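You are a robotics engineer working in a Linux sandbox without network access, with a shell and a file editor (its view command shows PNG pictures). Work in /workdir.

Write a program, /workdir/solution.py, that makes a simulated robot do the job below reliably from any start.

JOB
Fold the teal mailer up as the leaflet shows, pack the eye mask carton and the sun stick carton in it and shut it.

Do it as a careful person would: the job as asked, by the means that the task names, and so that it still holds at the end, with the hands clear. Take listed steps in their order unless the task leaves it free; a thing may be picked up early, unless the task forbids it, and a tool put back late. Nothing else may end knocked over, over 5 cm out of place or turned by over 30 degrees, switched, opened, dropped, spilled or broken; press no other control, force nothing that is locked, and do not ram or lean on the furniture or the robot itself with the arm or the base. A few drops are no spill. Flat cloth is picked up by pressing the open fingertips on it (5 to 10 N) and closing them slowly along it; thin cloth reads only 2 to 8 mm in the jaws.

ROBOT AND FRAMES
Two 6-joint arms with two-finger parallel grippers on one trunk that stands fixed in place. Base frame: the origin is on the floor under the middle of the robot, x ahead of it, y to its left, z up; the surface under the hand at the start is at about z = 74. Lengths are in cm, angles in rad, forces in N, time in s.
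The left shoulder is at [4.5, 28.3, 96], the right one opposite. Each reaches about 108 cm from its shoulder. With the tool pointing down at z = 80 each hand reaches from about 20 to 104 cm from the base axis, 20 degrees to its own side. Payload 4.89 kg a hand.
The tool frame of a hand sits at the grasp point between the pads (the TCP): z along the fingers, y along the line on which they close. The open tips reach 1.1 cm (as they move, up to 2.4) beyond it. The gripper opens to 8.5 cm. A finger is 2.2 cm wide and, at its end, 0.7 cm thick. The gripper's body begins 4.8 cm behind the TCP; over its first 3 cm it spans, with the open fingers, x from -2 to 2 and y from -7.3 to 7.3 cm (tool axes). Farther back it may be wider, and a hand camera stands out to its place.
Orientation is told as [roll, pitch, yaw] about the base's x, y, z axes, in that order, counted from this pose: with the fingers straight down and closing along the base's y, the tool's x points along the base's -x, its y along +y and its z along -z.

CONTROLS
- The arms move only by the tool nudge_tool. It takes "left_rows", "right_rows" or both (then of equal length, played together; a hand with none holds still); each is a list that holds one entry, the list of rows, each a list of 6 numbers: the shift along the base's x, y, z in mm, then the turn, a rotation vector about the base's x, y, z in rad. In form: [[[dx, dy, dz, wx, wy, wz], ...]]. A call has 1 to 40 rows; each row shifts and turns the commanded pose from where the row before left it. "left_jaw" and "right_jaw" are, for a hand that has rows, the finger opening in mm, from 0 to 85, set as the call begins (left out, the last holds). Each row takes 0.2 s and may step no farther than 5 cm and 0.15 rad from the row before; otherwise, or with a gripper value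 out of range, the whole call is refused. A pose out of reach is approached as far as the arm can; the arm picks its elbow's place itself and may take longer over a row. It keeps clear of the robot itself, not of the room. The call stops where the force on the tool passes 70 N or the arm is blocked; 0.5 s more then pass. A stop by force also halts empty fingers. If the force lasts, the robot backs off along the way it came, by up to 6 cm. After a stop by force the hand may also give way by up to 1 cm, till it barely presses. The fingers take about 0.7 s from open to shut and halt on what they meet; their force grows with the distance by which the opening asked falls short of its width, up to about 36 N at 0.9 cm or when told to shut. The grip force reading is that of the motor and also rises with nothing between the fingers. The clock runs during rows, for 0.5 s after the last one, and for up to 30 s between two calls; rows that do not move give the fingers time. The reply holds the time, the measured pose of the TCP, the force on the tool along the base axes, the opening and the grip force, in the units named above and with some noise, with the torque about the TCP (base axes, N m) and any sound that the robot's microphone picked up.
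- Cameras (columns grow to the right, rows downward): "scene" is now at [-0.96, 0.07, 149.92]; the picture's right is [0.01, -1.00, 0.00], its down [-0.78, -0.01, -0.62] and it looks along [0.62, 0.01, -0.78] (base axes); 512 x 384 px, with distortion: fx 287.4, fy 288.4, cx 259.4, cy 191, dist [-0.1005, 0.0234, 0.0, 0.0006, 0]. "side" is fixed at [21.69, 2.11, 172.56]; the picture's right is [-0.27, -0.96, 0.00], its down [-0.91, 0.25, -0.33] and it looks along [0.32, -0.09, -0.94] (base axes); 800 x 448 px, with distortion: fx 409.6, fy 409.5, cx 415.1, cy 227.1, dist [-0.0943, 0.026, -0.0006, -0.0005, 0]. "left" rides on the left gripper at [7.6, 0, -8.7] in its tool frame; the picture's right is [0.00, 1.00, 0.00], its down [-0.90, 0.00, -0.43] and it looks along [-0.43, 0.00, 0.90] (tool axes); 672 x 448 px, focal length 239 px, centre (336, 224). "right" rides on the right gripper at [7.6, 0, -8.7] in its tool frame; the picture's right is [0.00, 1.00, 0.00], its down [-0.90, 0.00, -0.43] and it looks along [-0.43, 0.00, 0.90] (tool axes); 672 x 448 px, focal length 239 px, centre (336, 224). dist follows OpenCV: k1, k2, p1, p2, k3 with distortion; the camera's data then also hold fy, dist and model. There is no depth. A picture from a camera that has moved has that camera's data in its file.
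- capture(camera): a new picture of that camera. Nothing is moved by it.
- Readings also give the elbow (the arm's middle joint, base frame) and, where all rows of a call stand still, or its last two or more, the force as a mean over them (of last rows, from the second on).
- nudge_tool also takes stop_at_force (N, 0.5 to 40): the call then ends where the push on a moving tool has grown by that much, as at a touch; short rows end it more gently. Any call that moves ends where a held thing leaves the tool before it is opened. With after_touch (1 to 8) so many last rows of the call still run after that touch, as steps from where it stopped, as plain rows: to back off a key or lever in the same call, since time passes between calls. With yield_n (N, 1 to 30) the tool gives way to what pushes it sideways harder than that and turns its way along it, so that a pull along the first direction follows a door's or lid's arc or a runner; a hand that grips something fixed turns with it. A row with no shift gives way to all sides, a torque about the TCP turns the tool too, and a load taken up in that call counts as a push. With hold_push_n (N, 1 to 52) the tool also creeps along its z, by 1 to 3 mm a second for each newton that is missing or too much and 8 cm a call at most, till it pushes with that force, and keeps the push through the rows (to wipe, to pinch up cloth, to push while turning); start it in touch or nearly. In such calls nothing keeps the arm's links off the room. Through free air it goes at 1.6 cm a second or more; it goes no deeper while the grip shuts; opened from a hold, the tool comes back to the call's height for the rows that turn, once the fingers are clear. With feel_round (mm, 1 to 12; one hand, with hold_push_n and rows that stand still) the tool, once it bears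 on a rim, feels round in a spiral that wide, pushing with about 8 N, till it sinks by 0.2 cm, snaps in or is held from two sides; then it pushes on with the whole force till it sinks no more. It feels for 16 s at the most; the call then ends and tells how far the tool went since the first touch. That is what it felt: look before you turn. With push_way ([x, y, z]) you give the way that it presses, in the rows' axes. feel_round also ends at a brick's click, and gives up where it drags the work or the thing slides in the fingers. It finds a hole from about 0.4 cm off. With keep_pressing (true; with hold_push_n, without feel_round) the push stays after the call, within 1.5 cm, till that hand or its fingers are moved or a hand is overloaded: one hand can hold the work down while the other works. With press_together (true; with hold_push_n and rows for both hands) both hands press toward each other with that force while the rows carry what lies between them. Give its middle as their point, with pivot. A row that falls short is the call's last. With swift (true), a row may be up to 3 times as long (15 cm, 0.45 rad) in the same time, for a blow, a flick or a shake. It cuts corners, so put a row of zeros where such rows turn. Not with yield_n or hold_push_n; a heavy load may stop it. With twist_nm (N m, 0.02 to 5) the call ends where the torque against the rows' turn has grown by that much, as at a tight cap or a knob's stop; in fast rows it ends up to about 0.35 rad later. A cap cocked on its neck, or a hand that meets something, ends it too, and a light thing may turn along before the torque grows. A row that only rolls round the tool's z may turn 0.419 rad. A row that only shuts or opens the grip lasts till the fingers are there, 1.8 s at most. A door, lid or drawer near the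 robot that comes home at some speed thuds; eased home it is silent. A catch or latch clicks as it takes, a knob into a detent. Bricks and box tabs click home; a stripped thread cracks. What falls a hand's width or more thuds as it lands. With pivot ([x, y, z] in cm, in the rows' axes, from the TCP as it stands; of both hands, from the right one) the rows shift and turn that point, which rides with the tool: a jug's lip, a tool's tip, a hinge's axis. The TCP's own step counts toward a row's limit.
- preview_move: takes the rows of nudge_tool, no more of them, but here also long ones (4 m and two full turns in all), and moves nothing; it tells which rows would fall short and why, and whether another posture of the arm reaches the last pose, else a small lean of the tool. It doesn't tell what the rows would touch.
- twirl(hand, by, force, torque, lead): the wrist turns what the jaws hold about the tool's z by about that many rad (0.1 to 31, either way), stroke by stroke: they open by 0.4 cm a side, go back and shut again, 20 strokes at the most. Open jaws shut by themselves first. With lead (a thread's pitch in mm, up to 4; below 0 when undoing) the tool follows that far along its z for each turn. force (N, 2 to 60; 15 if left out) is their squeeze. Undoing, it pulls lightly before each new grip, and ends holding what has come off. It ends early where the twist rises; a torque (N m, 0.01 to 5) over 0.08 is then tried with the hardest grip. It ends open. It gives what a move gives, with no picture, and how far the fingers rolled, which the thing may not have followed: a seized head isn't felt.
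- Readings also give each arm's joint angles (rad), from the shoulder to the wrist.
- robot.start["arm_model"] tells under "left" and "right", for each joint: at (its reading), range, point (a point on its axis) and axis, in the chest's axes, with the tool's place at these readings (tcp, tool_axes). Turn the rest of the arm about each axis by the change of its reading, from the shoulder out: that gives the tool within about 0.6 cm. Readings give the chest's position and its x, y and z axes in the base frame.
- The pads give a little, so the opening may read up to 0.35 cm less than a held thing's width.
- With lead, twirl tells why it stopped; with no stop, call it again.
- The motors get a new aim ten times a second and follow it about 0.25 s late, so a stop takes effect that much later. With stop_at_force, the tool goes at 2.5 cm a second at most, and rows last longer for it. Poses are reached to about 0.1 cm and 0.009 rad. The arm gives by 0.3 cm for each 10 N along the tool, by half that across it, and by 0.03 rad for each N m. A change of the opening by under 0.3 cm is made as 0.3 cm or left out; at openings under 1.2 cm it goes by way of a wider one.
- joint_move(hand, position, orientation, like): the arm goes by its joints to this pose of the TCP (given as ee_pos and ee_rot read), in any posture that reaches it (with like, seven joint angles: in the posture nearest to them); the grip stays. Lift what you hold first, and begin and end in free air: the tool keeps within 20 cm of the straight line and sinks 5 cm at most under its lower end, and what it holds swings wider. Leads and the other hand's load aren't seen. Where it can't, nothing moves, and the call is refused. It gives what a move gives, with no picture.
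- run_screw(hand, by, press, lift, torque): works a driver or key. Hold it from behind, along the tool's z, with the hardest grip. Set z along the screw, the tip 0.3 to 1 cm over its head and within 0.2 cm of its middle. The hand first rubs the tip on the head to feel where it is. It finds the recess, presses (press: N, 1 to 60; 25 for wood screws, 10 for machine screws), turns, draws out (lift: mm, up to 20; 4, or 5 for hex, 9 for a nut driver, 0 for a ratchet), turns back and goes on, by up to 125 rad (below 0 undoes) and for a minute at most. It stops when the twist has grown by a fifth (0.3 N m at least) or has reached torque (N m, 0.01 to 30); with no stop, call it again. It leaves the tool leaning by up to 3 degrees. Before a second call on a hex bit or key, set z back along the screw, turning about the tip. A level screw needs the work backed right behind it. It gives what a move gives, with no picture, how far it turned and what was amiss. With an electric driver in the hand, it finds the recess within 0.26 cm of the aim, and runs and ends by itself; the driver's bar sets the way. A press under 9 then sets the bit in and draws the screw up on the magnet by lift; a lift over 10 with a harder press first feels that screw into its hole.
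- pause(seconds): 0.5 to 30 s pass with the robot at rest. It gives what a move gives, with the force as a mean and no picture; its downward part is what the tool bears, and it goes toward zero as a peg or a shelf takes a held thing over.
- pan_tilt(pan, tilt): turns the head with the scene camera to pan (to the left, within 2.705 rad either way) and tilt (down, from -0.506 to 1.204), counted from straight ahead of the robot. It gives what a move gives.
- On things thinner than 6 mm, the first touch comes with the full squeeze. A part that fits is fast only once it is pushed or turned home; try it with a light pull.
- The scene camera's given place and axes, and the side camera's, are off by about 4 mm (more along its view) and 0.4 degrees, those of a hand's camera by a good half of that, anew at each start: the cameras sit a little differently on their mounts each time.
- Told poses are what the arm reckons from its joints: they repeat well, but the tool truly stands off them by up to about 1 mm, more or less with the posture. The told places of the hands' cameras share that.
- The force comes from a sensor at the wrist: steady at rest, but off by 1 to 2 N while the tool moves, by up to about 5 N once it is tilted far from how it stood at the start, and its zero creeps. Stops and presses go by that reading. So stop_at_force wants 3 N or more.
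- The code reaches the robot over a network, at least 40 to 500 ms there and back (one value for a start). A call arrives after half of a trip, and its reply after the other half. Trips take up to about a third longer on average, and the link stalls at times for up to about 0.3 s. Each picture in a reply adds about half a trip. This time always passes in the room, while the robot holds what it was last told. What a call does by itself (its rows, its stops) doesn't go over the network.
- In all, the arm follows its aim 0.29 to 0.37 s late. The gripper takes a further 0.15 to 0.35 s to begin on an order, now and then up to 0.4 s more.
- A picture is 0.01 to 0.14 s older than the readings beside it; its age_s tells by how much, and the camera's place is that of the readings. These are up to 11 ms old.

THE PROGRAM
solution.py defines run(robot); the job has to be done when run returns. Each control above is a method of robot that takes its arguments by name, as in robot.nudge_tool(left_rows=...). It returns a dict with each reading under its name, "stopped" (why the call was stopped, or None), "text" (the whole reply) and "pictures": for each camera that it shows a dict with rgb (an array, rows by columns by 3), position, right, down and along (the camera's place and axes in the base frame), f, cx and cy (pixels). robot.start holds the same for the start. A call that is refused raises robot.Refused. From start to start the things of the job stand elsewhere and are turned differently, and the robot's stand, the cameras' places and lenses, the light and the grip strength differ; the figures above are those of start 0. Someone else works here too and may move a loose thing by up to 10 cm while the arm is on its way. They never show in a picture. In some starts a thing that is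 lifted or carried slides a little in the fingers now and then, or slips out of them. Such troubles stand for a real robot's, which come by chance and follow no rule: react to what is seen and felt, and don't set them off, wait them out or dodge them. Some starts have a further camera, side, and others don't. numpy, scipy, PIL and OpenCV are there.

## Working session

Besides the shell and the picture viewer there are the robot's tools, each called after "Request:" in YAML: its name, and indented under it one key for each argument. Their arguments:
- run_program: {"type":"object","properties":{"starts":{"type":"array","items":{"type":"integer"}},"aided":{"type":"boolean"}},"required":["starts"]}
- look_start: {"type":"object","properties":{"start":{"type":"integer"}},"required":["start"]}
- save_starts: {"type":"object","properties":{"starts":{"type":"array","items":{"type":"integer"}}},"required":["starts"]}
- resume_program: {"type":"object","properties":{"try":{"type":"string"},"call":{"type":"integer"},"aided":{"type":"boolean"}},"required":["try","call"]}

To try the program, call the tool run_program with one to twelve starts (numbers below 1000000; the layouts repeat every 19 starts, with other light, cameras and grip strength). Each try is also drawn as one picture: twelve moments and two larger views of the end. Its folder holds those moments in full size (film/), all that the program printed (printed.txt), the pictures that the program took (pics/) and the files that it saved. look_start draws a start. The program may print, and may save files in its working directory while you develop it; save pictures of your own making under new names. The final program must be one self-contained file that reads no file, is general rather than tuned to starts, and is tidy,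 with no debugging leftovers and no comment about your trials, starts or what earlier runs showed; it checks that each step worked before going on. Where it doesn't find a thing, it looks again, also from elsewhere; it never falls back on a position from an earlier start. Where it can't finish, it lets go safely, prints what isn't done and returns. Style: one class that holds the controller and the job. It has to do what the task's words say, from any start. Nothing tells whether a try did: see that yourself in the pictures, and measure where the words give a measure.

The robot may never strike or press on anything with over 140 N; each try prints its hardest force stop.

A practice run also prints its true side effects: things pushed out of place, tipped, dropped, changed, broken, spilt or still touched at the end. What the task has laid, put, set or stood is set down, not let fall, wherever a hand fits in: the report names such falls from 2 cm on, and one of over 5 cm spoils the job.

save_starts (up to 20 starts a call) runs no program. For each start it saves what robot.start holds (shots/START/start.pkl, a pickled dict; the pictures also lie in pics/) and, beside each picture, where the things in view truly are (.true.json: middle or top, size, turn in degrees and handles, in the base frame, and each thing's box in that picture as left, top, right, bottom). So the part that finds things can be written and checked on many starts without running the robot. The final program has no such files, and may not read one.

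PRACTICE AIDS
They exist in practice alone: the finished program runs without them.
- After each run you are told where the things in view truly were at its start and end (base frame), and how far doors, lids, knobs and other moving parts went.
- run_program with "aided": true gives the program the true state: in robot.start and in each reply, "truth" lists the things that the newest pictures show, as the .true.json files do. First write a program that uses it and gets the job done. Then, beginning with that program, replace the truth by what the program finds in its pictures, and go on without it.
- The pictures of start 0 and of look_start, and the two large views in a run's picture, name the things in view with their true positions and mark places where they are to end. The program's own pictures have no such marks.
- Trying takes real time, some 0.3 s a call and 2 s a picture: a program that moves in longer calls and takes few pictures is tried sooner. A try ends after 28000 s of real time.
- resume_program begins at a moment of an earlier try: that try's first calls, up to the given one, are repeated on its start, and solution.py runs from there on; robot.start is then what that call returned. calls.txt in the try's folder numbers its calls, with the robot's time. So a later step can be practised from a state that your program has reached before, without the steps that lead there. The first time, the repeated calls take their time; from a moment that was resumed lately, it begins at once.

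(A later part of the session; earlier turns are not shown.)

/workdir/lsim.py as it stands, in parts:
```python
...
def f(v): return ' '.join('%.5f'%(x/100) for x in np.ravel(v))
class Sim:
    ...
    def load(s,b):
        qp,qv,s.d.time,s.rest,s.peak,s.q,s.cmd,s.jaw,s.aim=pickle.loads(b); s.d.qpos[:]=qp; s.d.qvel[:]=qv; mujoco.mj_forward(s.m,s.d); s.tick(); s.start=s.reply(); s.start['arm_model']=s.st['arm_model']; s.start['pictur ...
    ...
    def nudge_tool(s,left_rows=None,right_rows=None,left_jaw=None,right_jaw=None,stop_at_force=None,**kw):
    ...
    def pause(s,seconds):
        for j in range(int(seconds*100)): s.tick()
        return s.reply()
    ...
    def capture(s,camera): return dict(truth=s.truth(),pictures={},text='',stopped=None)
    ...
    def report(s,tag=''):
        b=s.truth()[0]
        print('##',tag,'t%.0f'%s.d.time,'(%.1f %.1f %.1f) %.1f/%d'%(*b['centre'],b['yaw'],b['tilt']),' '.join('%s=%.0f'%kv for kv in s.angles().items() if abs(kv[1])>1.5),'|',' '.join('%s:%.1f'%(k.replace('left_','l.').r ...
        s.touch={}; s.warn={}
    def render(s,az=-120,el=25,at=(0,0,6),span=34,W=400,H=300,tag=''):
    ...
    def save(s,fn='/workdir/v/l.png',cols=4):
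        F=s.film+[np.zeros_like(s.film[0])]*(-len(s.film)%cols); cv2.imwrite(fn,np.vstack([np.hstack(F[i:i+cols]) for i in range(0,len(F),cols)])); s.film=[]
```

```bash
cd /workdir; cat lsim.py; echo -----; cat t1.py; echo -----; cat kin.py; echo ----; cat vis.py; cat mont.py
```

```text
"""Rough local model of the mailer and two floating grippers, with a mock of the robot's calls."""
import mujoco, pickle, math, time, json, glob
import numpy as np, cv2
from scipy.spatial.transform import Rotation as Rot
from kin import Arm
R0=np.diag([-1.,1,-1])
class Refused(Exception): pass
def f(v): return ' '.join('%.5f'%(x/100) for x in np.ravel(v))
class Sim:
    Refused=Refused
    def __init__(s,start=14,pose=None,mu=.36,creep=1.,cartons=None,wedge=True):
        st=pickle.load(open(f'/workdir/shots/{start}/start.pkl','rb')); T={}
        for fn in glob.glob(f'/workdir/shots/{start}/pics/*.true.json'):
            for t in json.load(open(fn))['things']: T[t['name']]=t
        s.edge={0:38,1:48,2:43,3:38,4:48,5:53,6:48,7:48,8:43,9:58,10:43,11:38,12:53,13:38,14:43,15:53,16:53,17:53,18:48}[start]
        s.ball=np.array(T['pink rugby ball']['centre']) if 'pink rugby ball' in T else np.array([s.edge+34.5,32,79.6])
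        pose=pose or (*T['teal mailer']['centre'][:2],T['teal mailer']['yaw'])
        s.meshes=[]; s.crease={}; s.creep=creep
        CARD=f'priority="2" friction="{mu} .001 .0001" contype="1" conaffinity="7" rgba=".2 .65 .6 1" density="170"'
        def mesh(pts,attr,name=''):
            n='m%d'%len(s.meshes); s.meshes.append(f'<mesh name="{n}" vertex="{f(pts)}"/>')
            return f'<geom type="mesh" mesh="{n}" {attr} '+(f'name="{name}"' if name else '')+'/>'
        def slab(poly,attr=CARD): return mesh([(x,y,z) for x,y in poly for z in (-.15,.15)],attr)
        def rect(x0,x1,y0,y1,attr=CARD): return f'<geom type="box" pos="{f([(x0+x1)/2,(y0+y1)/2,0])}" size="{f([abs(x1-x0)/2,abs(y1-y0)/2,.15])}" {attr}/>'
        def panel(name,piv,ax,w,geo,kids=''):
            s.crease[name]=w
            return f'<body name="{name}"><joint name="{name}" pos="{f([*piv,0])}" axis="{ax[0]} {ax[1]} 0" range="-100 139" armature="2e-5" damping="{w*2e-4}" frictionloss="{w*7e-4}" solreflimit=".004 1" solimplimit=".95 .99 .001" solimpfriction=".999 .999 .001" solreffriction=".004 1"/>{geo}{kids}</body>'
        def ear(n,sx,sy): return panel(n,(8.98*sx,0),(0,-sx),5.3,slab([(x*sx,y*sy) for x,y in [(9,5.3),(13.2,5.3),(13.5,5.6),(13.5,9),(11,10.55),(9,10.65)]]))
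        def wing(n,sx): return panel(n,(8.2*sx,0),(0,-sx),8.5,slab([(x*sx,y) for x,y in [(8.22,11.15),(10,11.65),(12,13.5),(13.2,15.2),(13.2,17.5),(11.5,18.8),(8.22,19.7)]]))
        def side(n,sx):
            inner=panel(n+'i',(15.9*sx,0),(0,-sx),9.3,slab([(15.9*sx,4.6),(15.9*sx,-4.6),(21.62*sx,4.35),(21.62*sx,-4.35)])+rect(21.6*sx,21.87*sx,-.8,.8,CARD.replace('.2 .65 .6','1 1 1')))
            return panel(n+'o',(9.32*sx,0),(0,-sx),10,rect(9.32*sx,15.23*sx,-5.05,5.05),panel(n+'t',(15.23*sx,0),(0,-sx),9.3,rect(15.23*sx,15.9*sx,-4.65,4.65),inner))
        base=rect(-8.42,8.42,-4.9,4.9)+''.join(rect(8.42*k,9.3*k,1.1*j,4.9*j) for k in(1,-1) for j in(1,-1))+''.join(rect(8.95*k,9.3*k,-1.1,1.1) for k in (1,-1))
        front=panel('F',(0,-4.9),(-1,0),18,rect(-9,-1.1,-4.9,-10.82)+rect(1.1,9,-4.9,-10.82)+rect(-1.1,1.1,-4.9,-9.8),ear('RFe',1,-1)+ear('LFe',-1,-1))
        tuck=panel('tuck',(0,20.27),(1,0),15.6,slab([(x*k,y) for k in(1,-1) for x,y in [(7.8,20.27),(7.8,23.5),(7.2,24.9),(5.8,25.52)]]))
        lid=panel('lid',(0,10.82),(1,0),16.4,rect(-8.2,8.2,10.82,20.27),tuck+wing('Rw',1)+wing('Lw',-1))
        back=panel('B',(0,4.9),(1,0),18,rect(-9,9,4.9,10.82),lid+ear('RBe',1,1)+ear('LBe',-1,1))
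        box=f'<body name="base" pos="{f([pose[0],pose[1],74.15])}" euler="0 0 {pose[2]}"><freejoint/>{base}{front}{back}{side("R",1)}{side("L",-1)}</body>'
        hands=''; eq=''; act=''
        for h,ct,ca in (('left',2,5),('right',4,3)):
            G=f'friction=".9 .005 .0001" contype="{ct}" conaffinity="{ca}" rgba=".3 .3 .33 1" density="300"'
            def bx(c,sz,n,e='0 0 0'): return f'<geom name="{h}_{n}" type="box" pos="{f(c)}" size="{f(sz)}" euler="{e}" {G}/>'
            g=bx((0,0,-6.5),(2,2.2,1.7),'palm')+mesh([(x*i,y*j,z) for x,y,z in[(2,3,-6),(2,4.2,-8.4),(3.7,2,-8.6),(2,3.7,-11),(3.7,2,-11)] for i in(1,-1) for j in(1,-1)],G,h+'_body')
            g+=f'<geom name="{h}_neck" type="cylinder" pos="{f([0,0,-15])}" size=".039 .05" {G}/>'+bx((8.1,0,-9.7),(1.4,1.6,1.6),'cam','0 -25.5 0')+bx((5,0,-11.3),(2,1,.4),'arm','0 -25.5 0')+bx((-4.2,0,-9.6),(1.2,1.6,2.1),'box')
            for k,n in ((1,'a'),(-1,'b')):
                def uv(u,v): return (k*(4.25+u-5.02),1.1-v+3.36)
                pts=lambda L,w:[(x,*uv(u,v)) for u,v in L for x in(w,-w)]
                backp=pts([(.65,.5),(1.3,.8),(1.3,3.9),(.65,3.9)],1.0); knuck=pts([(.1,3.9),(1.5,3.9),(3,4.6),(3.1,5.4),(.3,5.1)],1.35)
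                fol=mesh(backp+knuck,G,f'{h}_{n}knuck') if wedge else mesh(backp,G,f'{h}_{n}back')+mesh(knuck,G,f'{h}_{n}knuck')
                y,z=uv(.34,1.875); fol+=bx((0,y,z),(1.1,.34,1.875),n+'pad').replace('.3 .3 .33','.7 .7 .7')
                y,z=uv(2.57,5.1)
                fol+=f'<body pos="{f([0,y,z])}"><joint name="{h}{n}3" axis="{k} 0 0" armature=".001"/>{bx((0,-k*.3,-2.5),(.9,.6,2.9),n+"coupler",f"{-k*7.4} 0 0")}</body>'
                g+=f'<body pos="{f([0,k*1.32,-7.76])}" gravcomp="1"><joint name="{h}{n}1" axis="{k} 0 0" armature=".004" damping=".6"/>{bx((0,k*1.85,2.2),(1.9,.6,2.9),n+"link",f"{-k*40} 0 0")}<body pos="{f([0,k*3.7,4.4])}"><joint name="{h}{n}2" axis="{k} 0 0" armature=".001"/>{fol}</body></body>'
                eq+=f'<joint joint1="{h}{n}2" joint2="{h}{n}1" polycoef="0 -1 0 0 0"/><joint joint1="{h}{n}3" joint2="{h}{n}1" polycoef="0 1.0 0 0 0"/>'
            eq+=f'<joint joint1="{h}b1" joint2="{h}a1"/>'
            act+=f'<position name="{h}" joint="{h}a1" kp="50" forcerange="-3.8 3.8"/>'
            hands+=f'<body name="{h}" gravcomp="1"><freejoint name="{h}"/><inertial pos="0 0 0" mass="3" diaginertia=".03 .03 .03"/>{g}</body>'
        cs=''
        for i,(n,sz,col) in enumerate((('eye mask carton',(5.75,2.6,.9),'.6 .9 .6'),('sun stick carton',(4.75,1.5,.9),'1 .6 .2'))):
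            p=cartons[i] if cartons else (*T[n]['centre'][:2],T[n]['yaw'])
            cs+=f'<body name="{n}" pos="{f([p[0],p[1],74.9])}" euler="0 0 {p[2]}"><freejoint/><geom type="box" size="{f(sz)}" mass=".04" priority="1" friction=".6" condim="4" contype="1" conaffinity="7" rgba="{col} 1"/></body>'
        xml=f'''<mujoco><option timestep=".001" integrator="implicitfast" cone="elliptic" impratio="10"/>
<default><geom solref=".004 1" solimp=".98 .998 .0005"/><equality solref=".003 1" solimp=".99 .999 .001"/></default><asset>{"".join(s.meshes)}</asset><worldbody>
<geom name="table" type="box" pos="{f([s.edge+35,0,73])}" size=".35 .65 .01" conaffinity="7" rgba=".75 .6 .45 1"/>
<geom name="ball" type="ellipsoid" pos="{f(s.ball)}" size=".052 .088 .052" conaffinity="7" rgba=".9 .1 .4 1"/>
<geom name="stand" type="box" pos="{f([s.ball[0],s.ball[1],74.4])}" size=".08 .115 .005" conaffinity="7" rgba=".1 .1 .4 1"/>
<geom name="leaflet" type="box" pos="{f([s.edge+55,0,87.3])}" euler="0 30 0" size=".003 .22 .155" conaffinity="7" rgba="1 1 1 1"/>
{box}{hands}{cs}</worldbody><equality>{eq}</equality><actuator>{act}</actuator></mujoco>'''
        s.m=m=mujoco.MjModel.from_xml_string(xml); s.d=d=mujoco.MjData(m)
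        s.names=list(s.crease); s.jid=np.array([m.joint(n).id for n in s.names]); s.qa=m.jnt_qposadr[s.jid]; s.w=np.array([s.crease[n] for n in s.names])
        s.rest=np.zeros(len(s.w)); s.peak=np.zeros(len(s.w))
        s.arm={h:Arm(st['arm_model'][h]) for h in('left','right')}; s.q={h:s.arm[h].q0.copy() for h in s.arm}
        s.cmd={}; s.jaw={}; s.force={}; s.aim={}
        for h in s.arm:
            s.cmd[h]=(np.array(st[h+'_ee_pos']),R0.copy()); s.jaw[h]=85; s.aim[h]=0.; a=m.joint(h).qposadr[0]
            d.qpos[a:a+3]=s.cmd[h][0]/100; d.qpos[a+3:a+7]=(0,0,1,0); s.force[h]=np.zeros(3); k=m.joint(h).dofadr[0]
            m.dof_damping[k:k+3]=120; m.dof_damping[k+3:k+6]=2.5
        s.st=st; s.touch={}; s.warn={}; s.film=[]; mujoco.mj_forward(m,d); s.start=s.reply(); s.start['arm_model']=st['arm_model']; s.start['pictures']={}
    def state(s): return pickle.dumps((s.d.qpos.copy(),s.d.qvel.copy(),s.d.time,s.rest,s.peak,s.q,s.cmd,s.jaw,s.aim))
    def load(s,b):
        qp,qv,s.d.time,s.rest,s.peak,s.q,s.cmd,s.jaw,s.aim=pickle.loads(b); s.d.qpos[:]=qp; s.d.qvel[:]=qv; mujoco.mj_forward(s.m,s.d); s.tick(); s.start=s.reply(); s.start['arm_model']=s.st['arm_model']; s.start['pictures']={}
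    def pose(s,h): b=s.d.body(h); return b.xpos*100,b.xmat.reshape(3,3).copy()
    def tick(s):
        m,d=s.m,s.d; th=np.degrees(d.qpos[s.qa]); s.peak=np.maximum(s.peak,th)
        s.rest=np.maximum(s.rest,np.where(th>=s.peak-.5,.52*(th-9)+np.clip(th-100,0,40)*.08,-99))
        s.rest+=np.maximum(0,.60*th-s.rest)*(th>25)*.01/15*s.creep
        Mx=s.w*np.interp(s.peak,[0,13,90,140],[.011,.011,.008,.008]); el=np.maximum(13,s.peak-.52*(s.peak-9))
        s.rest=np.minimum(s.rest,th+el*.8)
        m.jnt_stiffness[s.jid]=Mx/np.radians(el); m.qpos_spring[s.qa]=np.radians(s.rest)
        for h in s.arm:
            t=math.atan2(3.7,4.4)-math.asin((s.jaw[h]/20-.55-(.3 if s.jaw[h]==0 else 0))/5.75); s.aim[h]+=np.clip(t-s.aim[h],-.012,.012); d.actuator(h).ctrl=s.aim[h]
        for i in range(5):
            for h in s.arm:
                p,R=s.pose(h); F=(s.cmd[h][0]-p)*np.array([18,18,26]); W=cv2.Rodrigues(s.cmd[h][1]@R.T)[0][:,0]*33
                d.body(h).xfrc_applied=np.r_[F,W]; s.force[h]=-F
            mujoco.mj_step(m,d,2)
        if round(d.time*100)%5==0:
            F=np.zeros(6)
            for i in range(d.ncon):
                c=d.contact[i]; n=[m.geom(g).name or m.body(m.geom_bodyid[g]).name for g in (c.geom1,c.geom2)]
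                if any(k.startswith(('left_','right_')) for k in n) or 'stand' in n or 'leaflet' in n:
                    mujoco.mj_contactForce(m,d,i,F); k='~'.join(sorted(n))
                    if F[0]>.02: s.touch[k]=max(s.touch.get(k,0),F[0])
    def links(s,h):
        p,R,P,A=s.arm[h].fk(s.q[h]); z=R[:,2]; a=A[1]*np.sign(A[1]@(P[1]-P[0]))
        el=P[2]+a*((P[1]-P[2])@a)
        return [(P[1],el,6),(el,P[2],6.3),(P[2],P[3],4.5),(P[3]-a*4,P[4],4.2),(P[4]-(p-z*24.2-P[4])*.5,p-z*24.2,4.2),(p-z*28,p-z*10,4.2)]
    def check(s):
        L={h:s.links(h) for h in s.arm}; t=np.linspace(0,1,9)[:,None]
        S={h:(np.vstack([a+(b-a)*t for a,b,r in L[h]]),np.repeat([r for a,b,r in L[h]],9)) for h in L}
        def put(k,v,lim):
            if v<lim: s.warn[k]=min(s.warn.get(k,99),v)
        put('arms',(np.linalg.norm(S['left'][0][:,None]-S['right'][0],axis=2)-S['left'][1][:,None]-S['right'][1]).min(),3)
        for h,(P,r) in S.items():
            q=P-s.ball; q[:,1]=np.maximum(0,abs(q[:,1])-3.6); put(h+' ball',(np.linalg.norm(q,axis=1)-r-5.2).min(),3)
            put(h+' table',(P[:,2]-74-r).min(),1.5)
            put(h+' bar',(np.hypot(np.maximum(0,P[18:,0]-18),np.maximum(0,P[18:,2]-81))-r[18:]).min(),3)
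            put(h+' leaflet',((s.edge+47+(np.minimum(P[:,2],101)-74)*.58-P[:,0])*.87+np.maximum(0,P[:,2]-101)-r).min(),3)
            a=s.arm[h]; put(h+' joint%d'%np.argmin(np.minimum(s.q[h]-a.rng[:,0],a.rng[:,1]-s.q[h])),np.minimum(s.q[h]-a.rng[:,0],a.rng[:,1]-s.q[h]).min(),.12)
            put(h+' wrist',abs(math.sin(s.q[h][4])),.25)
    def nudge_tool(s,left_rows=None,right_rows=None,left_jaw=None,right_jaw=None,stop_at_force=None,**kw):
        rows={h:np.array(r[0],float) for h,r in(('left',left_rows),('right',right_rows)) if r}
        for h,j in(('left',left_jaw),('right',right_jaw)):
            if j is not None:
                if h not in rows or not 0<=j<=85: raise Refused('jaw')
                s.jaw[h]=j
        n={len(r) for r in rows.values()}; assert len(n)==1 and max(n)<=40
        for r in rows.values(): assert np.linalg.norm(r[:,:3],axis=1).max()<=50.01 and np.linalg.norm(r[:,3:],axis=1).max()<=.1501
        stop=None; f0=dict(s.force)
        for i in range(n.pop()):
            k=20 if not stop_at_force else max(20,int(max(np.linalg.norm(r[i,:3]) for r in rows.values())*4))
            for j in range(k):
                for h,r in rows.items(): s.cmd[h]=(s.cmd[h][0]+r[i,:3]/10/k,cv2.Rodrigues(r[i,3:]/k)[0]@s.cmd[h][1])
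                s.tick()
                for h,r in rows.items():
                    F=s.force[h]+r[i,:3]/10/k*120
                    if np.linalg.norm(F)>70 or stop_at_force and np.linalg.norm(F-f0[h])>stop_at_force: stop='force'
                if stop: break
            for h in rows:
                s.q[h],ok=s.arm[h].ik(*s.cmd[h],s.q[h])
                if not ok: s.warn[h+' reach']=0
            s.check()
            if stop:
                for h in rows: s.cmd[h]=s.pose(h)
                break
        for j in range(50): s.tick()
        return s.reply(stop)
    def pause(s,seconds):
        for j in range(int(seconds*100)): s.tick()
        return s.reply()
    def pan_tilt(s,**k): return s.reply()
    def capture(s,camera): return dict(truth=s.truth(),pictures={},text='',stopped=None)
    def angles(s): return dict(zip(s.names,np.degrees(s.d.qpos[s.qa])))
    def truth(s):
        from lib1 import SHORT
        out=[]; A=s.angles()
        for n,b in(('teal mailer','base'),('eye mask carton',)*2,('sun stick carton',)*2):
            R=s.d.body(b).xmat.reshape(3,3); out.append(dict(name=n,centre=list((s.d.body(b).xpos*100).round(2)),yaw=round(math.degrees(math.atan2(R[1,0],R[0,0])),1),tilt=round(math.degrees(math.acos(min(1,R[2,2]))))))
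        return out+[dict(name=k,now=A[v]) for k,v in SHORT.items()]
    def reply(s,stop=None):
        r=dict(clock=s.d.time,stopped=stop,text='',truth=s.truth(),pictures={})
        for h in s.arm:
            p,R=s.pose(h); r[h+'_ee_pos']=list(p); r[h+'_ee_rot']=list(Rot.from_matrix(R@R0.T).as_euler('xyz')); r[h+'_force']=list(s.force[h])
            r[h+'_width']=round(max(0,2*(5.75*math.sin(math.atan2(3.7,4.4)-s.d.joint(h+'a1').qpos[0])+.55)),2); r[h+'_grip_force']=abs(s.d.actuator(h).force[0])*9.5
            q=s.q[h]; r[h+'_joint angles']=[q[0],q[1],0,*q[2:]]
        return r
    def report(s,tag=''):
        b=s.truth()[0]
        print('##',tag,'t%.0f'%s.d.time,'(%.1f %.1f %.1f) %.1f/%d'%(*b['centre'],b['yaw'],b['tilt']),' '.join('%s=%.0f'%kv for kv in s.angles().items() if abs(kv[1])>1.5),'|',' '.join('%s:%.1f'%(k.replace('left_','l.').replace('right_','r.'),v) for k,v in s.touch.items()),'|',' '.join('!%s %.2f'%kv for kv in s.warn.items()))
        s.touch={}; s.warn={}
    def render(s,az=-120,el=25,at=(0,0,6),span=34,W=400,H=300,tag=''):
        b=s.d.body('base'); yaw=math.atan2(b.xmat[3],b.xmat[0]); A=Rot.from_euler('z',yaw).as_matrix()
        c=np.array([b.xpos[0],b.xpos[1],.74])+A@np.array(at)/100; a,e=math.radians(az),math.radians(el)
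        v=A@np.array([math.cos(a)*math.cos(e),math.sin(a)*math.cos(e),math.sin(e)]); rt=np.cross([0,0,1],v); rt/=np.linalg.norm(rt); up=np.cross(v,rt)
        xs=(np.arange(W)-W/2)*span/100/W; ys=(H/2-np.arange(H))*span/100/W
        D=(xs[None,:,None]*rt+ys[:,None,None]*up-v*.42).reshape(-1,3); D/=np.linalg.norm(D,axis=1)[:,None]
        gid=np.zeros(W*H,np.int32); dist=np.zeros(W*H); N=np.zeros(W*H*3)
        mujoco.mj_multiRay(s.m,s.d,c+v*.42,D.ravel(),None,1,-1,gid,dist,N,W*H,3.)
        N=N.reshape(-1,3); L=v*.6+np.array([0,0,.6])+rt*.4; sh=.45+.55*np.abs(N@L)/np.linalg.norm(L)
        im=np.where(gid[:,None]>=0,s.m.geom_rgba[gid,:3]*sh[:,None],.85).reshape(H,W,3); g=np.where(gid>=0,s.m.geom_bodyid[gid],-1).reshape(H,W)
        im[1:][g[1:]!=g[:-1]]*=.45; im[:,1:][g[:,1:]!=g[:,:-1]]*=.45
        im=(im*255).astype(np.uint8)[:,:,::-1].copy(); cv2.putText(im,str(tag),(4,14),0,.45,(0,0,200),1); s.film.append(im); return im
    def save(s,fn='/workdir/v/l.png',cols=4):
        F=s.film+[np.zeros_like(s.film[0])]*(-len(s.film)%cols); cv2.imwrite(fn,np.vstack([np.hstack(F[i:i+cols]) for i in range(0,len(F),cols)])); s.film=[]
-----
from lsim import *; from lib1 import *
r=Sim(14); b=M(r); b.frame(); t=time.time()
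RL=tool([.6,0,-1],-Y)
b.go('left',b.P([3,0,2],RL),b.P([3,0,.8],RL),b.P([3,0,-.6],RL),jaw=0); b.rep('left','held')
RR=tool(-Z,X); u=X; L=12.4; p=np.array([22.5,2.5,.05])
b.go('right',b.P([23.3,2.5,8],RR),b.P([23.3,2.5,.05],RR),jaw=0); b.go('right',b.P(p,RR)); b.rep('right')
for a in (1,2,4,7,10,15,20):
    b.go('right',b.P(p+u*L*(math.cos(math.radians(a))-1)+Z*L*math.sin(math.radians(a)),RR)); b.rep('right',a); r.report()
    if a==7: r.render(-90,10,at=(12,0,8),span=40);r.render(-30,20,at=(12,0,8),span=40)
b.go('right',b.P([23,0,10],RR),jaw=85); r.render(0,5,at=(23,0,15),span=30); print(b.last['right_width'])
print(r.d.time,time.time()-t); r.save(cols=3)
-----
from lib1 import *
import pickle
class Arm:
    def __init__(s,m,chest=(0,0,96.)):
        k=[0,1,3,4,5,6]
        s.q0=np.array(m['at'])[k]; s.rng=np.array(m['range'])[k]; s.pt=np.array(m['point'])[k]+chest; s.ax=np.array([unit(a) for a in np.array(m['axis'])[k]])
        s.p0=np.array(m['tcp'])+chest; s.R0=np.array(m['tool_axes']).T
    def fk(s,q,full=False):
        R=np.eye(3); t=np.zeros(3); pts=[]; axs=[]
        for i in range(6):
            pts.append(R@s.pt[i]+t); axs.append(R@s.ax[i])
            Ri=cv2.Rodrigues(s.ax[i]*(q[i]-s.q0[i]))[0]
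            t=t+R@(s.pt[i]-Ri@s.pt[i]); R=R@Ri
        return (R@s.p0+t,R@s.R0,np.array(pts),np.array(axs))
    def ik(s,p,R,q):
        q=np.array(q,float)
        for it in range(200):
            a,A,pts,axs=s.fk(q)
            e=np.r_[(p-a)/30,cv2.Rodrigues(R@A.T)[0][:,0]]
            if np.abs(e).max()<1e-4: return q,True
            J=np.vstack([np.cross(axs,a-pts).T/30,axs.T])
            d=J.T@np.linalg.solve(J@J.T+1e-4*np.eye(6),e); q=q+d*min(1,.2/np.abs(d).max())
        return q,False
if __name__=='__main__':
    st=pickle.load(open('shots/4/start.pkl','rb'))
    a=Arm(st['arm_model']['right'])
    print(st['arm_model']['right']['axis'])
    for name,R in [('R0',R0),('p45 camup',tool([1,0,-1],Z)),('p35 camup',tool([.7,0,-1],Z)),('diag',tool([.6,.5,-1],Z)),('side',tool([0,1,-1],Z)),('side2',tool([0,1,-1],-X)),('back',tool([-1,0,-1],Z))]:
        q,ok=a.ik(np.array([44,4,76.]),R,a.q0); print(name,ok,q,'\n',a.fk(q)[2][2:].round(0).tolist())
----
import json,numpy as np,cv2
def load(p):
    c=json.load(open(p+'.json')); c['rgb']=cv2.imread(p+'.png')[:,:,::-1].copy(); return c
def proj(c,P):
    d=np.asarray(P,float)-np.array(c['position'])
    z=d@np.array(c['along']); x=d@np.array(c['right'])/z; y=d@np.array(c['down'])/z
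    if 'dist' in c:
        k1,k2,p1,p2,k3=c['dist']; r=x*x+y*y; g=1+k1*r+k2*r*r+k3*r**3
        x,y=x*g+2*p1*x*y+p2*(r+2*x*x), y*g+p1*(r+2*y*y)+2*p2*x*y
    return np.stack([c['cx']+c['f']*x,c['cy']+c.get('fy',c['f'])*y],-1)
def ortho(c,o,yaw,xr,yr,s,z):
    a=np.radians(yaw); ex=np.array([np.cos(a),np.sin(a),0]); ey=np.array([-np.sin(a),np.cos(a),0])
    xs=np.arange(xr[0],xr[1],1/s); ys=np.arange(yr[1],yr[0],-1/s)
    P=np.array([o[0],o[1],z])+xs[None,:,None]*ex+ys[:,None,None]*ey
    uv=proj(c,P).astype(np.float32)
    return cv2.remap(c['rgb'],uv[...,0],uv[...,1],cv2.INTER_CUBIC)
def back(c,uv,z):
    uv=np.atleast_2d(np.array(uv,float))
    if 'dist' in c:
        K=np.array([[c['f'],0,c['cx']],[0,c['fy'],c['cy']],[0,0,1]]); xy=cv2.undistortPoints(uv[:,None],K,np.array(c['dist']))[:,0]
    else: xy=(uv-[c['cx'],c['cy']])/c['f']
    d=np.array(c['along'])+xy[:,:1]*np.array(c['right'])+xy[:,1:]*np.array(c['down'])
    p=np.array(c['position']); return p+d*((z-p[2])/d[:,2:])
import sys,glob,math
from PIL import Image, ImageDraw
out=sys.argv[1]; cols=int(sys.argv[2]); scale=float(sys.argv[3]); fs=sys.argv[4:]
ims=[Image.open(f).convert('RGB') for f in fs]
w=int(max(m.width for m in ims)*scale); h=int(max(m.height for m in ims)*scale)
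W=Image.new('RGB',(w*cols,h*math.ceil(len(ims)/cols)))
for i,(m,f) in enumerate(zip(ims,fs)):
    m=m.resize((int(m.width*scale),int(m.height*scale)),Image.LANCZOS); ImageDraw.Draw(m).text((3,3),f.split('/')[-1],fill=(255,255,0)); W.paste(m,((i%cols)*w,(i//cols)*h))
W.save(out)
```

View /workdir/v/l.png

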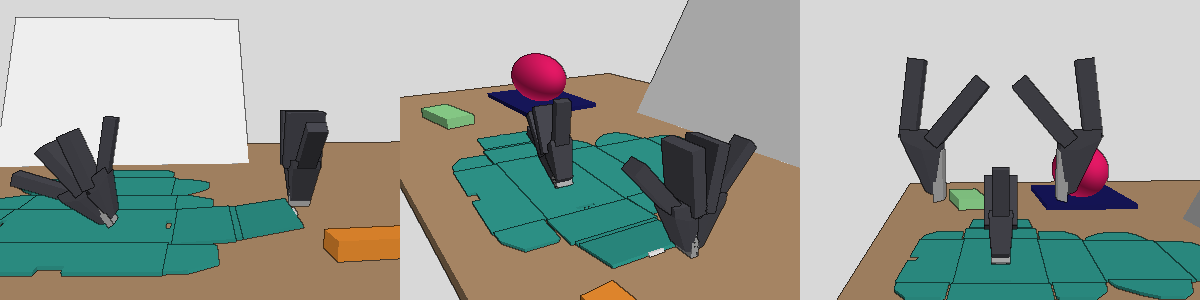

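View /workdir/start0/pics/000_scene.png

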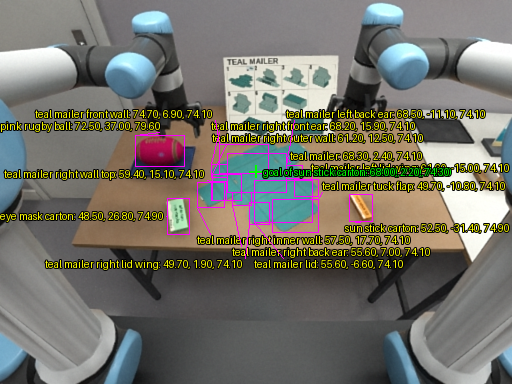

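```bash
cd /workdir; sed -i "s|diaginertia=\".03 .03 .03\"/>{g}</body>|diaginertia=\".03 .03 .03\"/><body gravcomp=\"1\">{g}</body></body>|" lsim.py; python t1.py | tail -3; cat > tab2.py <<'E'
import json,glob,numpy as np,pickle
E={0:38,1:48,2:43,3:38,4:48,5:53,6:48,7:48,8:43,9:58,10:43,11:38,12:53,13:38,14:43,15:53,16:53,17:53,18:48}
for s in range(19):
    T={}
    for fn in glob.glob(f'shots/{s}/pics/*.true.json'):
        for t in json.load(open(fn))['things']: T[t['name']]=t
    e=E[s]
    g=lambda n:'(%5.1f %5.1f %4.0f)'%(T[n]['centre'][0]-e,T[n]['centre'][1],T[n].get('yaw',0)) if n in T else '   -  '
    print('%2d e%d'%(s,e),'M',g('teal mailer'),'eye',g('eye mask carton'),'sun',g('sun stick carton'),'ball',g('pink rugby ball'))
print(T.keys())
E
python tab2.py
```

```text
##  t12 (59.4 0.8 74.2) -94.0/0  | base~l.apad:7.9 base~l.bpad:5.8 | 
8.5
12.6999999999984 2.4836843013763428
 0 e38 M ( 30.3   2.4  125) eye ( 10.5  26.8 -162) sun ( 14.5 -31.4 -165) ball ( 34.5  37.0   93)
 1 e48 M ( 23.2   5.0 -137) eye ( 11.2  28.2  -80) sun ( 29.7 -28.8   35) ball    -  
 2 e43 M ( 15.1  -1.4  -44) eye ( 11.2  27.3  145) sun ( 19.9 -26.7 -152) ball ( 34.5  37.0   93)
 3 e38 M ( 15.3 -21.0  -67) eye ( 13.3  33.3   -8) sun (  7.8 -44.2  111) ball ( 34.5  32.0   93)
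 4 e48 M ( 17.5   7.4 -172) eye ( 12.9  43.0  121) sun ( 12.9 -28.6   55) ball ( 34.5  42.0   93)
 5 e53 M ( 22.2   5.3 -147) eye ( 11.3  45.2 -180) sun ( 10.7 -21.7  166) ball    -  
 6 e48 M ( 15.1  -7.5  -54) eye ( 16.4  24.6 -125) sun ( 13.1 -32.4  -82) ball ( 34.5  37.0   93)
 7 e48 M ( 21.6  -5.8 -110) eye ( 20.9  29.2   60) sun (  9.0 -31.0  -38) ball ( 34.5  37.0   93)
 8 e43 M ( 20.5  -6.2  164) eye (  9.2  21.9 -156) sun ( 32.3 -36.8  -71) ball ( 34.5  37.0   93)
 9 e58 M ( 14.7  -9.8 -108) eye ( 15.1  42.1   43) sun ( 23.5 -34.3   25) ball    -  
10 e43 M ( 18.4   7.7 -122) eye ( 12.8  42.4  -90) sun ( 18.1 -20.5  124) ball ( 34.5  42.0   93)
11 e38 M ( 18.4 -11.7  -60) eye ( 13.0  23.1  -39) sun ( 10.5 -44.9   70) ball ( 34.5  27.0   93)
12 e53 M ( 18.8  -4.5  169) eye ( 10.0  34.2  137) sun ( 28.1 -37.5  -47) ball ( 34.5  37.0   93)
13 e38 M ( 13.2 -19.4  -92) eye ( 11.0  17.3  -15) sun ( 19.0 -57.5  -48) ball    -  
14 e43 M ( 16.4   0.8  -94) eye ( 12.9  38.1  100) sun (  8.2 -26.7  -87) ball ( 34.5  42.0   93)
15 e53 M ( 16.0 -10.8  -95) eye ( 16.5  27.0 -154) sun ( 22.8 -37.8   -8) ball ( 34.5  27.0   93)
16 e53 M ( 19.7 -27.8  -26) eye ( 18.6  14.6   73) sun ( 11.9 -45.6   39) ball    -  
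17 e53 M ( 16.3  -3.1 -104) eye ( 18.0  24.7 -160) sun ( 20.3 -31.8  -47) ball    -  
18 e48 M ( 14.7  -9.4 -131) eye ( 13.3  14.1  -65) sun ( 16.2 -38.2  -22) ball    -  
dict_keys(['teal mailer', 'eye mask carton', 'teal mailer inside', 'sun stick carton', 'teal mailer left front ear', 'teal mailer right inner wall', 'teal mailer right wall top', 'teal mailer left outer wall', 'teal mailer left wall top', 'teal mailer front wall', 'teal mailer right back ear', 'teal mailer left inner wall', 'teal mailer right lid wing', 'teal mailer right outer wall', 'teal mailer left back ear', 'teal mailer right front ear'])
```

```bash
cd /workdir; cat > core.py <<'E'
import math
import numpy as np
import cv2
from scipy.spatial.transform import Rotation
np.set_printoptions(precision=2, suppress=True, linewidth=200)
X, Y, Z = np.eye(3)
DOWN = np.diag([-1., 1., -1.])
HANDS = {-1: 'left', 1: 'right'}
SHORT={'teal mailer '+a:b for a,b in [('front wall','F'),('back wall','B'),('lid','lid'),('tuck flap','tuck'),('right outer wall','Ro'),('right wall top','Rt'),('right inner wall','Ri'),('left outer wall','Lo'),('left wall top','Lt'),('left inner wall','Li'),('right front ear','RFe'),('left front ear','LFe'),('right back ear','RBe'),('left back ear','LBe'),('right lid wing','Rw'),('left lid wing','Lw')]}
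def sin(a): return math.sin(math.radians(a))
def cos(a): return math.cos(math.radians(a))
def unit(v):
    v = np.array(v, float); return v / np.linalg.norm(v)
def turn(axis, deg): return Rotation.from_rotvec(unit(axis) * math.radians(deg)).as_matrix()
def tool(z, cam):
    z = unit(z); x = np.array(cam, float); x = unit(x - z * (x @ z)); return np.stack([x, np.cross(z, x), z], 1)
def lean(tilt, toward, cam=None):
    """tool leaning by tilt toward azimuth (0=+X, 90=+Y); camera at azimuth cam (default: on top)"""
    cam = toward + 180 if cam is None else cam
    return turn([-sin(toward), cos(toward), 0], tilt) @ tool(-Z, [cos(cam), sin(cam), 0])
def bulge(R, n):
    return 1.1 * abs(R[:, 0] @ n) + .7 * abs(R[:, 1] @ n)
def blend(a, b, t):
    return Rotation.from_rotvec(Rotation.from_matrix(b @ a.T).as_rotvec() * t).as_matrix() @ a
class Core:
    def __init__(s, robot):
        s.robot = robot; s.now = robot.start; s.T = {}; s.note(robot.start)
        s.aim = {k: s.pose(k) for k in HANDS}
        s.origin = np.array([0, 0, 74.]); s.axes = turn(Z, -90); s.local = hasattr(robot, 'render')
    def note(s, rep):
        if 'left_ee_pos' in rep: s.now = rep
        for k in rep.get('truth') or []: s.T[k['name']] = k
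        return rep
    def pose(s, k):
        h = HANDS[k]
        return np.array(s.now[h + '_ee_pos'], float), Rotation.from_euler('xyz', s.now[h + '_ee_rot']).as_matrix() @ DOWN
    def at(s, p, R, reach=2.4):
        return s.origin + s.axes @ (np.array(p, float) - R[:, 2] * reach), s.axes @ R
    def tip(s, k, reach=2.4):
        p, R = s.pose(k); return s.axes.T @ (p + R[:, 2] * reach - s.origin)
    def force(s, k):
        h = HANDS[k]; return s.axes.T @ np.array(s.now.get(h + '_mean force', s.now[h + '_force']))
    def width(s, k): return s.now[HANDS[k] + '_width']
    def move(s, paths, jaws={}, step=4.5, swing=.14, **options):
        rows = {k: [] for k in paths}; last = {k: s.aim[k] for k in paths}
        for i in range(max(map(len, paths.values()))):
            legs = {}
            for k, path in paths.items():
                p, R = path[min(i, len(path) - 1)]
                legs[k] = np.r_[p - last[k][0], Rotation.from_matrix(R @ last[k][1].T).as_rotvec()]; last[k] = p, R
            n = max(1, *(math.ceil(max(np.linalg.norm(d[:3]) / step, np.linalg.norm(d[3:]) / swing)) for d in legs.values()))
            for k, d in legs.items(): rows[k] += [(d * [10, 10, 10, 1, 1, 1] / n).tolist()] * n
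        for k, w in jaws.items(): options[HANDS[k] + '_jaw'] = w * 10
        for i in range(0, len(rows[k]), 40):
            rep = s.note(s.robot.nudge_tool(**{HANDS[k] + '_rows': [r[i:i + 40]] for k, r in rows.items()}, **options))
            short = [l for l in rep['text'].split('\n') if 'out of reach' in l or 'short' in l]
            if rep['stopped'] or short:
                print('STOP', rep['stopped'], short)
                for k in paths: s.aim[k] = s.pose(k)
                return False
        s.aim.update(last); return True
    def go(s, k, *pts, jaw=None, reach=2.4, **options):
        return s.move({k: [s.at(p, R, reach) for p, R in pts]}, {} if jaw is None else {k: jaw}, **options)
    def both(s, left, right, jaws={}, reach=2.4, **options):
        return s.move({k: [s.at(p, R, reach) for p, R in pts] for k, pts in ((-1, left), (1, right))}, jaws, **options)
    def jaw(s, k, w): return s.move({k: [s.aim[k]] * 4}, {k: w})
    def wait(s, t): s.note(s.robot.pause(seconds=t))
    def cur(s, k, reach=2.4):
        p, R = s.aim[k]; return s.axes.T @ (p + R[:, 2] * reach - s.origin), s.axes.T @ R
    def shift(s, k, d, **o):
        p, R = s.cur(k); return s.go(k, (p + d, R), **o)
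    # dev
    def frame(s):
        if not s.local: s.note(s.robot.capture(camera='side'))
        m = s.T['teal mailer']; s.origin = np.array([*m['centre'][:2], 74.]); s.axes = turn(Z, m['yaw'])
    def show(s, tag='', cams=('side',), views=((-60, 25),), **kw):
        if s.local:
            s.robot.report(tag)
            for az, el in views: s.robot.render(az, el, tag=tag, **{'span': 44, **kw})
            return
        T = {}
        for c in cams:
            for k in s.note(s.robot.capture(camera=c)).get('truth', []): T[k['name']] = k
        m = T.get('teal mailer', {})
        print('##', tag, 't%.0f' % s.now['clock'], m.get('centre'), m.get('yaw'), m.get('tilt'), ' '.join('%s=%.0f' % (v, T[k]['now']) for k, v in SHORT.items() if k in T and abs(T[k]['now']) > 1.5), '| F', s.force(-1).round(0), s.force(1).round(0))
E
cat > steps.py <<'E'
from core import *
class Steps(Core):
    def on(s, p, R, n=Z, gap=0):
        return np.array(p, float) + n * (bulge(R, n) + gap), R
    def back_wall(s):
        H = lean(58, 195); R = lean(50, 0)
        s.both([((-18, -9.7, 14), lean(30, 195)), s.on((-5, -9.7, 2), H)], [((16, 22.2, 14), lean(30, 0)), s.on((11, 22.2, 1.5), R)], {-1: 0, 1: 0})
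        s.both([s.on((-5, -9.7, -1.0), H)], [s.on((11, 22.2, .3), R)], step=.7); s.show('seesaw', views=((-20, 10),), at=(0, 8, 4), span=55)
        s.go(1, s.on((5.3, 22, .3), R), s.on((5.3, 22, 1.5), R), step=2); s.show('under', views=((-20, 10),), at=(0, 8, 4), span=55)
        s.go(-1, s.on((-5, -9.7, 4), H), s.on((-6.8, -3.6, 4), H), step=3); s.go(-1, s.on((-6.8, -3.6, -.9), H), step=1); s.show('hold')
        def pt(a, r, x, R, gap=0):
            n = np.array([0, sin(a), -cos(a)])
            return s.on(np.array([x, 4.9 + r * cos(a), .15 + r * sin(a)]), R, n, .15 + gap)
        s.go(1, *[pt(a, 17.3, 5.3, R) for a in range(20, 101, 10)], step=3); s.show('100')
        V = lean(15, 30, 180)
        s.go(1, *[pt(a, np.interp(a, [100, 135], [17.3, 13]), 4.5, blend(R, V, (a - 100) / 35)) for a in (107, 114, 121, 128, 135)], step=3); s.show('135')
        V = lean(25, 70, 180)
        s.go(1, pt(135, 5, 0, V), pt(139, 5, -1, V, -.5), step=2); s.show('press', views=((-60, 25), (-150, 15)))
        s.wait(3)
        s.go(1, pt(110, 5, 0, lean(45, 70, 180)), pt(60, 6, 3, lean(55, 60, 180), 2), step=2); s.show('rel')
E
cat > t2.py <<'E'
from lsim import *; from steps import *
r=Sim(14,pose=(43+6,-2,-90),cartons=[(55,42,0),(55,-45,0)]); b=Steps(r); b.frame()
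b.back_wall(); r.save()
E
python t2.py
```

```text
## seesaw t6 (48.7 -2.0 75.9) -90.0/17 F=-3 | F~l.bpad:1.9 | !left bar -1.41
## under t7 (48.0 -1.0 75.7) -86.6/17 F=-3 | F~l.bpad:2.0 Rw~r.bcoupler:1.4 | !left bar -1.41
## hold t10 (48.3 -0.5 74.2) -83.0/0  | F~l.bpad:0.9 base~l.apad:7.7 base~l.bpad:7.7 | !left bar -0.95
## 100 t13 (48.3 -0.5 74.2) -83.0/0  | base~l.apad:7.7 base~l.bpad:7.7 | 
## 135 t15 (48.3 -0.5 74.2) -83.0/0  | base~l.apad:7.7 base~l.bpad:7.7 | 
## press t17 (48.3 -0.5 74.2) -83.0/0  | base~l.apad:7.7 base~l.bpad:7.7 | 
## rel t22 (48.3 -0.5 74.2) -83.0/0  | base~l.apad:7.7 base~l.bpad:7.7 | 
```

View /workdir/v/l.png

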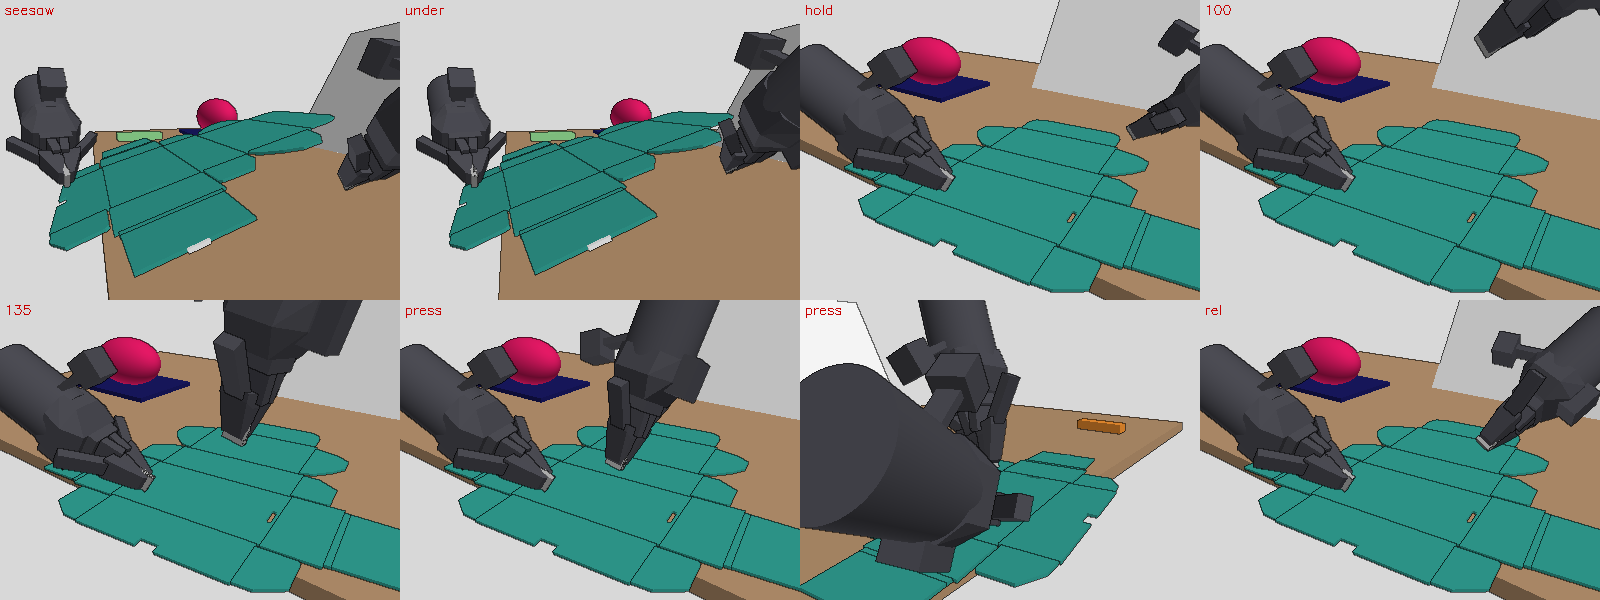

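```bash
cd /workdir; cat > steps.py <<'E'
from core import *
EDGE={0:38,1:48,2:43,3:38,4:48,5:53,6:48,7:48,8:43,9:58,10:43,11:38,12:53,13:38,14:43,15:53,16:53,17:53,18:48}
def wrap(a): return (a + 180) % 360 - 180
def reach_at(w): return 5.75 * math.sqrt(1 - ((w / 2 - .55) / 5.75) ** 2) - 3.3
class Steps(Core):
    def on(s, p, R, n=Z, gap=0):
        return np.array(p, float) + n * (bulge(R, n) + gap), R
    def park(s, k, name, w, to):
        t = s.T[name]; p = np.array([*t['centre'][:2], 74 + reach_at(w) + .4]); a = (t['yaw'] + 90) % 180 - 90
        R = turn(Z, a) @ DOWN; q = np.array([*to, p[2]])
        s.move({k: [(p + 9 * Z, R), (p + 3 * Z, R)]}, {k: 8.5}); s.move({k: [(p, R)]}, step=1.5); s.jaw(k, w - .5)
        s.move({k: [(p + .8 * Z, R), (q + .8 * Z, DOWN)]}, step=3); s.move({k: [(q, DOWN)]}, step=.4); s.jaw(k, 8); s.move({k: [(q + 14 * Z, DOWN)]})
    def stroke(s, corners, poses):
        """corners: {hand:(x,y)}; poses: list of (origin xy, yaw)"""
        def fingers(o, yaw, out, z):
            s.origin = np.array([*o, 74.]); s.axes = turn(Z, yaw)
            return {k: s.at([c[0] + np.sign(c[0]) * (bulge(R[k], X) + out), c[1] + np.sign(c[1]) * (bulge(R[k], Y) + out), z], R[k]) for k, c in corners.items()}
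        mid = (poses[0][1] + poses[-1][1]) / 2
        R = {k: lean(0, 0, 90 * round((180 - mid) / 90)) for k in corners}
        def run(L, **o): s.move({k: [f[k] for f in L] for k in corners}, **o)
        run([fingers(*poses[0], 1.2, 12), fingers(*poses[0], 1.2, 2.5)], jaws={-1: 0, 1: 0})
        run([fingers(*poses[0], 1.2, .03)], step=.8); s.show('down')
        run([fingers(*poses[0], .08, .03)], step=.5)
        run([fingers(*p, .08, .03) for p in poses[1:]], step=1.5, swing=.09); s.show('moved')
        run([fingers(*poses[-1], .5, .1), fingers(*poses[-1], .7, 3)], step=1); run([fingers(*poses[-1], .7, 12)])
    def plate(s, a, r, x, R, gap=0, e=1):
        n = np.array([0, e * sin(a), -cos(a)])
        return s.on(np.array([x, e * (4.9 + r * cos(a)), .15 + r * sin(a)]), R, n, .15 + gap)
    def back_wall(s):
        H = lean(30, 215, 270); H0 = lean(20, 180, 0); R = lean(45, 45)
        s.both([((-8, -9.7, 10), H0), s.on((-4, -9.7, 2), H0)], [((16, 27, 12), lean(20, 45, 225)), s.on((10, 26, 2.5), R)], {-1: 0, 1: 0})
        s.both([s.on((-4, -9.7, -1.0), H0)], [s.on((10, 26, .4), R)], step=.7); s.show('seesaw', views=((-20, 10),), at=(0, 8, 4), span=55)
        s.go(1, s.on((4.6, 21.8, .4), R), s.on((4.6, 21.8, 2), R), step=2); s.show('under', views=((-20, 10),), at=(0, 8, 4), span=55)
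        s.go(-1, s.on((-4, -9.7, 2), H0), step=1.2); s.go(-1, s.on((-4, -6, 5), H0), s.on((-4, -2.5, 3), H), step=3); s.go(-1, s.on((-4, -2.5, -.6), H), step=1); s.show('hold')
        V = lean(45, 30, 180)
        s.go(1, *[s.plate(a, 17.3, 4.6, R) for a in range(20, 101, 10)], s.plate(108, 17.3, 4.6, R), step=3); s.show('108')
        s.go(1, *[s.plate(a, 17.3, 4.6, R) for a in (95, 80, 65, 50)], s.plate(40, 17.3, 14, R), step=3); s.show('rel')
    def front_wall(s, dwell=()):
        H = lean(25, 180, 270); R = lean(35, 300)
        s.both([s.on((-4, -2.5, 2), H), s.on((-5, 2.2, 2), H)], [((26, 12, 20), lean(10, 0, 270)), ((14, -15, 8), R)])
        s.both([s.on((-5, 2.2, -.7), H)] * 2, [((5, -14, -1.6), R), ((4, -9.2, -1.6), R)], step=1.5); s.show('below')
        s.go(1, *[s.plate(a, 4.5, 4, R, e=-1) for a in range(10, 141, 10)], step=1.5); s.show('F140')
        s.R = R
E
cat > t2.py <<'E'
from lsim import *; from steps import *
r=Sim(14,pose=(43+6,-2,-90),cartons=[(55,42,0),(55,-45,0)]); b=Steps(r); b.frame()
b.back_wall(); b.front_wall(); r.save()
E
python t2.py
```

```text
## seesaw t5 (48.6 -2.0 76.0) -90.0/17 F=-3 | F~l.bpad:2.0 | 
## under t7 (48.6 -2.0 76.0) -90.0/17 F=-3 | F~l.bpad:1.5 | 
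## hold t12 (45.6 -0.9 74.2) -80.1/0  | F~l.bpad:0.9 r.blink~tuck:0.5 base~l.apad:14.5 base~l.bpad:6.0 | 
## 108 t16 (45.6 -0.9 74.2) -80.1/0  | base~l.apad:13.0 base~l.bpad:6.2 | 
## rel t19 (45.6 -0.9 74.2) -80.1/0  | base~l.apad:12.8 base~l.bpad:6.2 | 
## below t28 (47.4 -1.2 74.4) -70.7/3 F=20 B=3 | base~l.apad:15.7 base~l.bpad:9.4 B~l.apad:13.7 B~l.bpad:9.4 F~r.aknuck:11.7 F~r.alink:12.1 | !right joint2 -0.01 !right joint5 -0.16 !right bar 0.40
## F140 t31 (50.0 -1.3 76.2) -53.4/24 F=43 B=23 | base~l.apad:21.8 base~l.bpad:16.4 F~r.alink:10.9 F~r.aknuck:9.0 B~l.apad:0.7 F~r.apad:8.9 F~r.bpad:11.5 F~r.blink:11.3 | !right bar 1.18 !right joint5 -0.11
```

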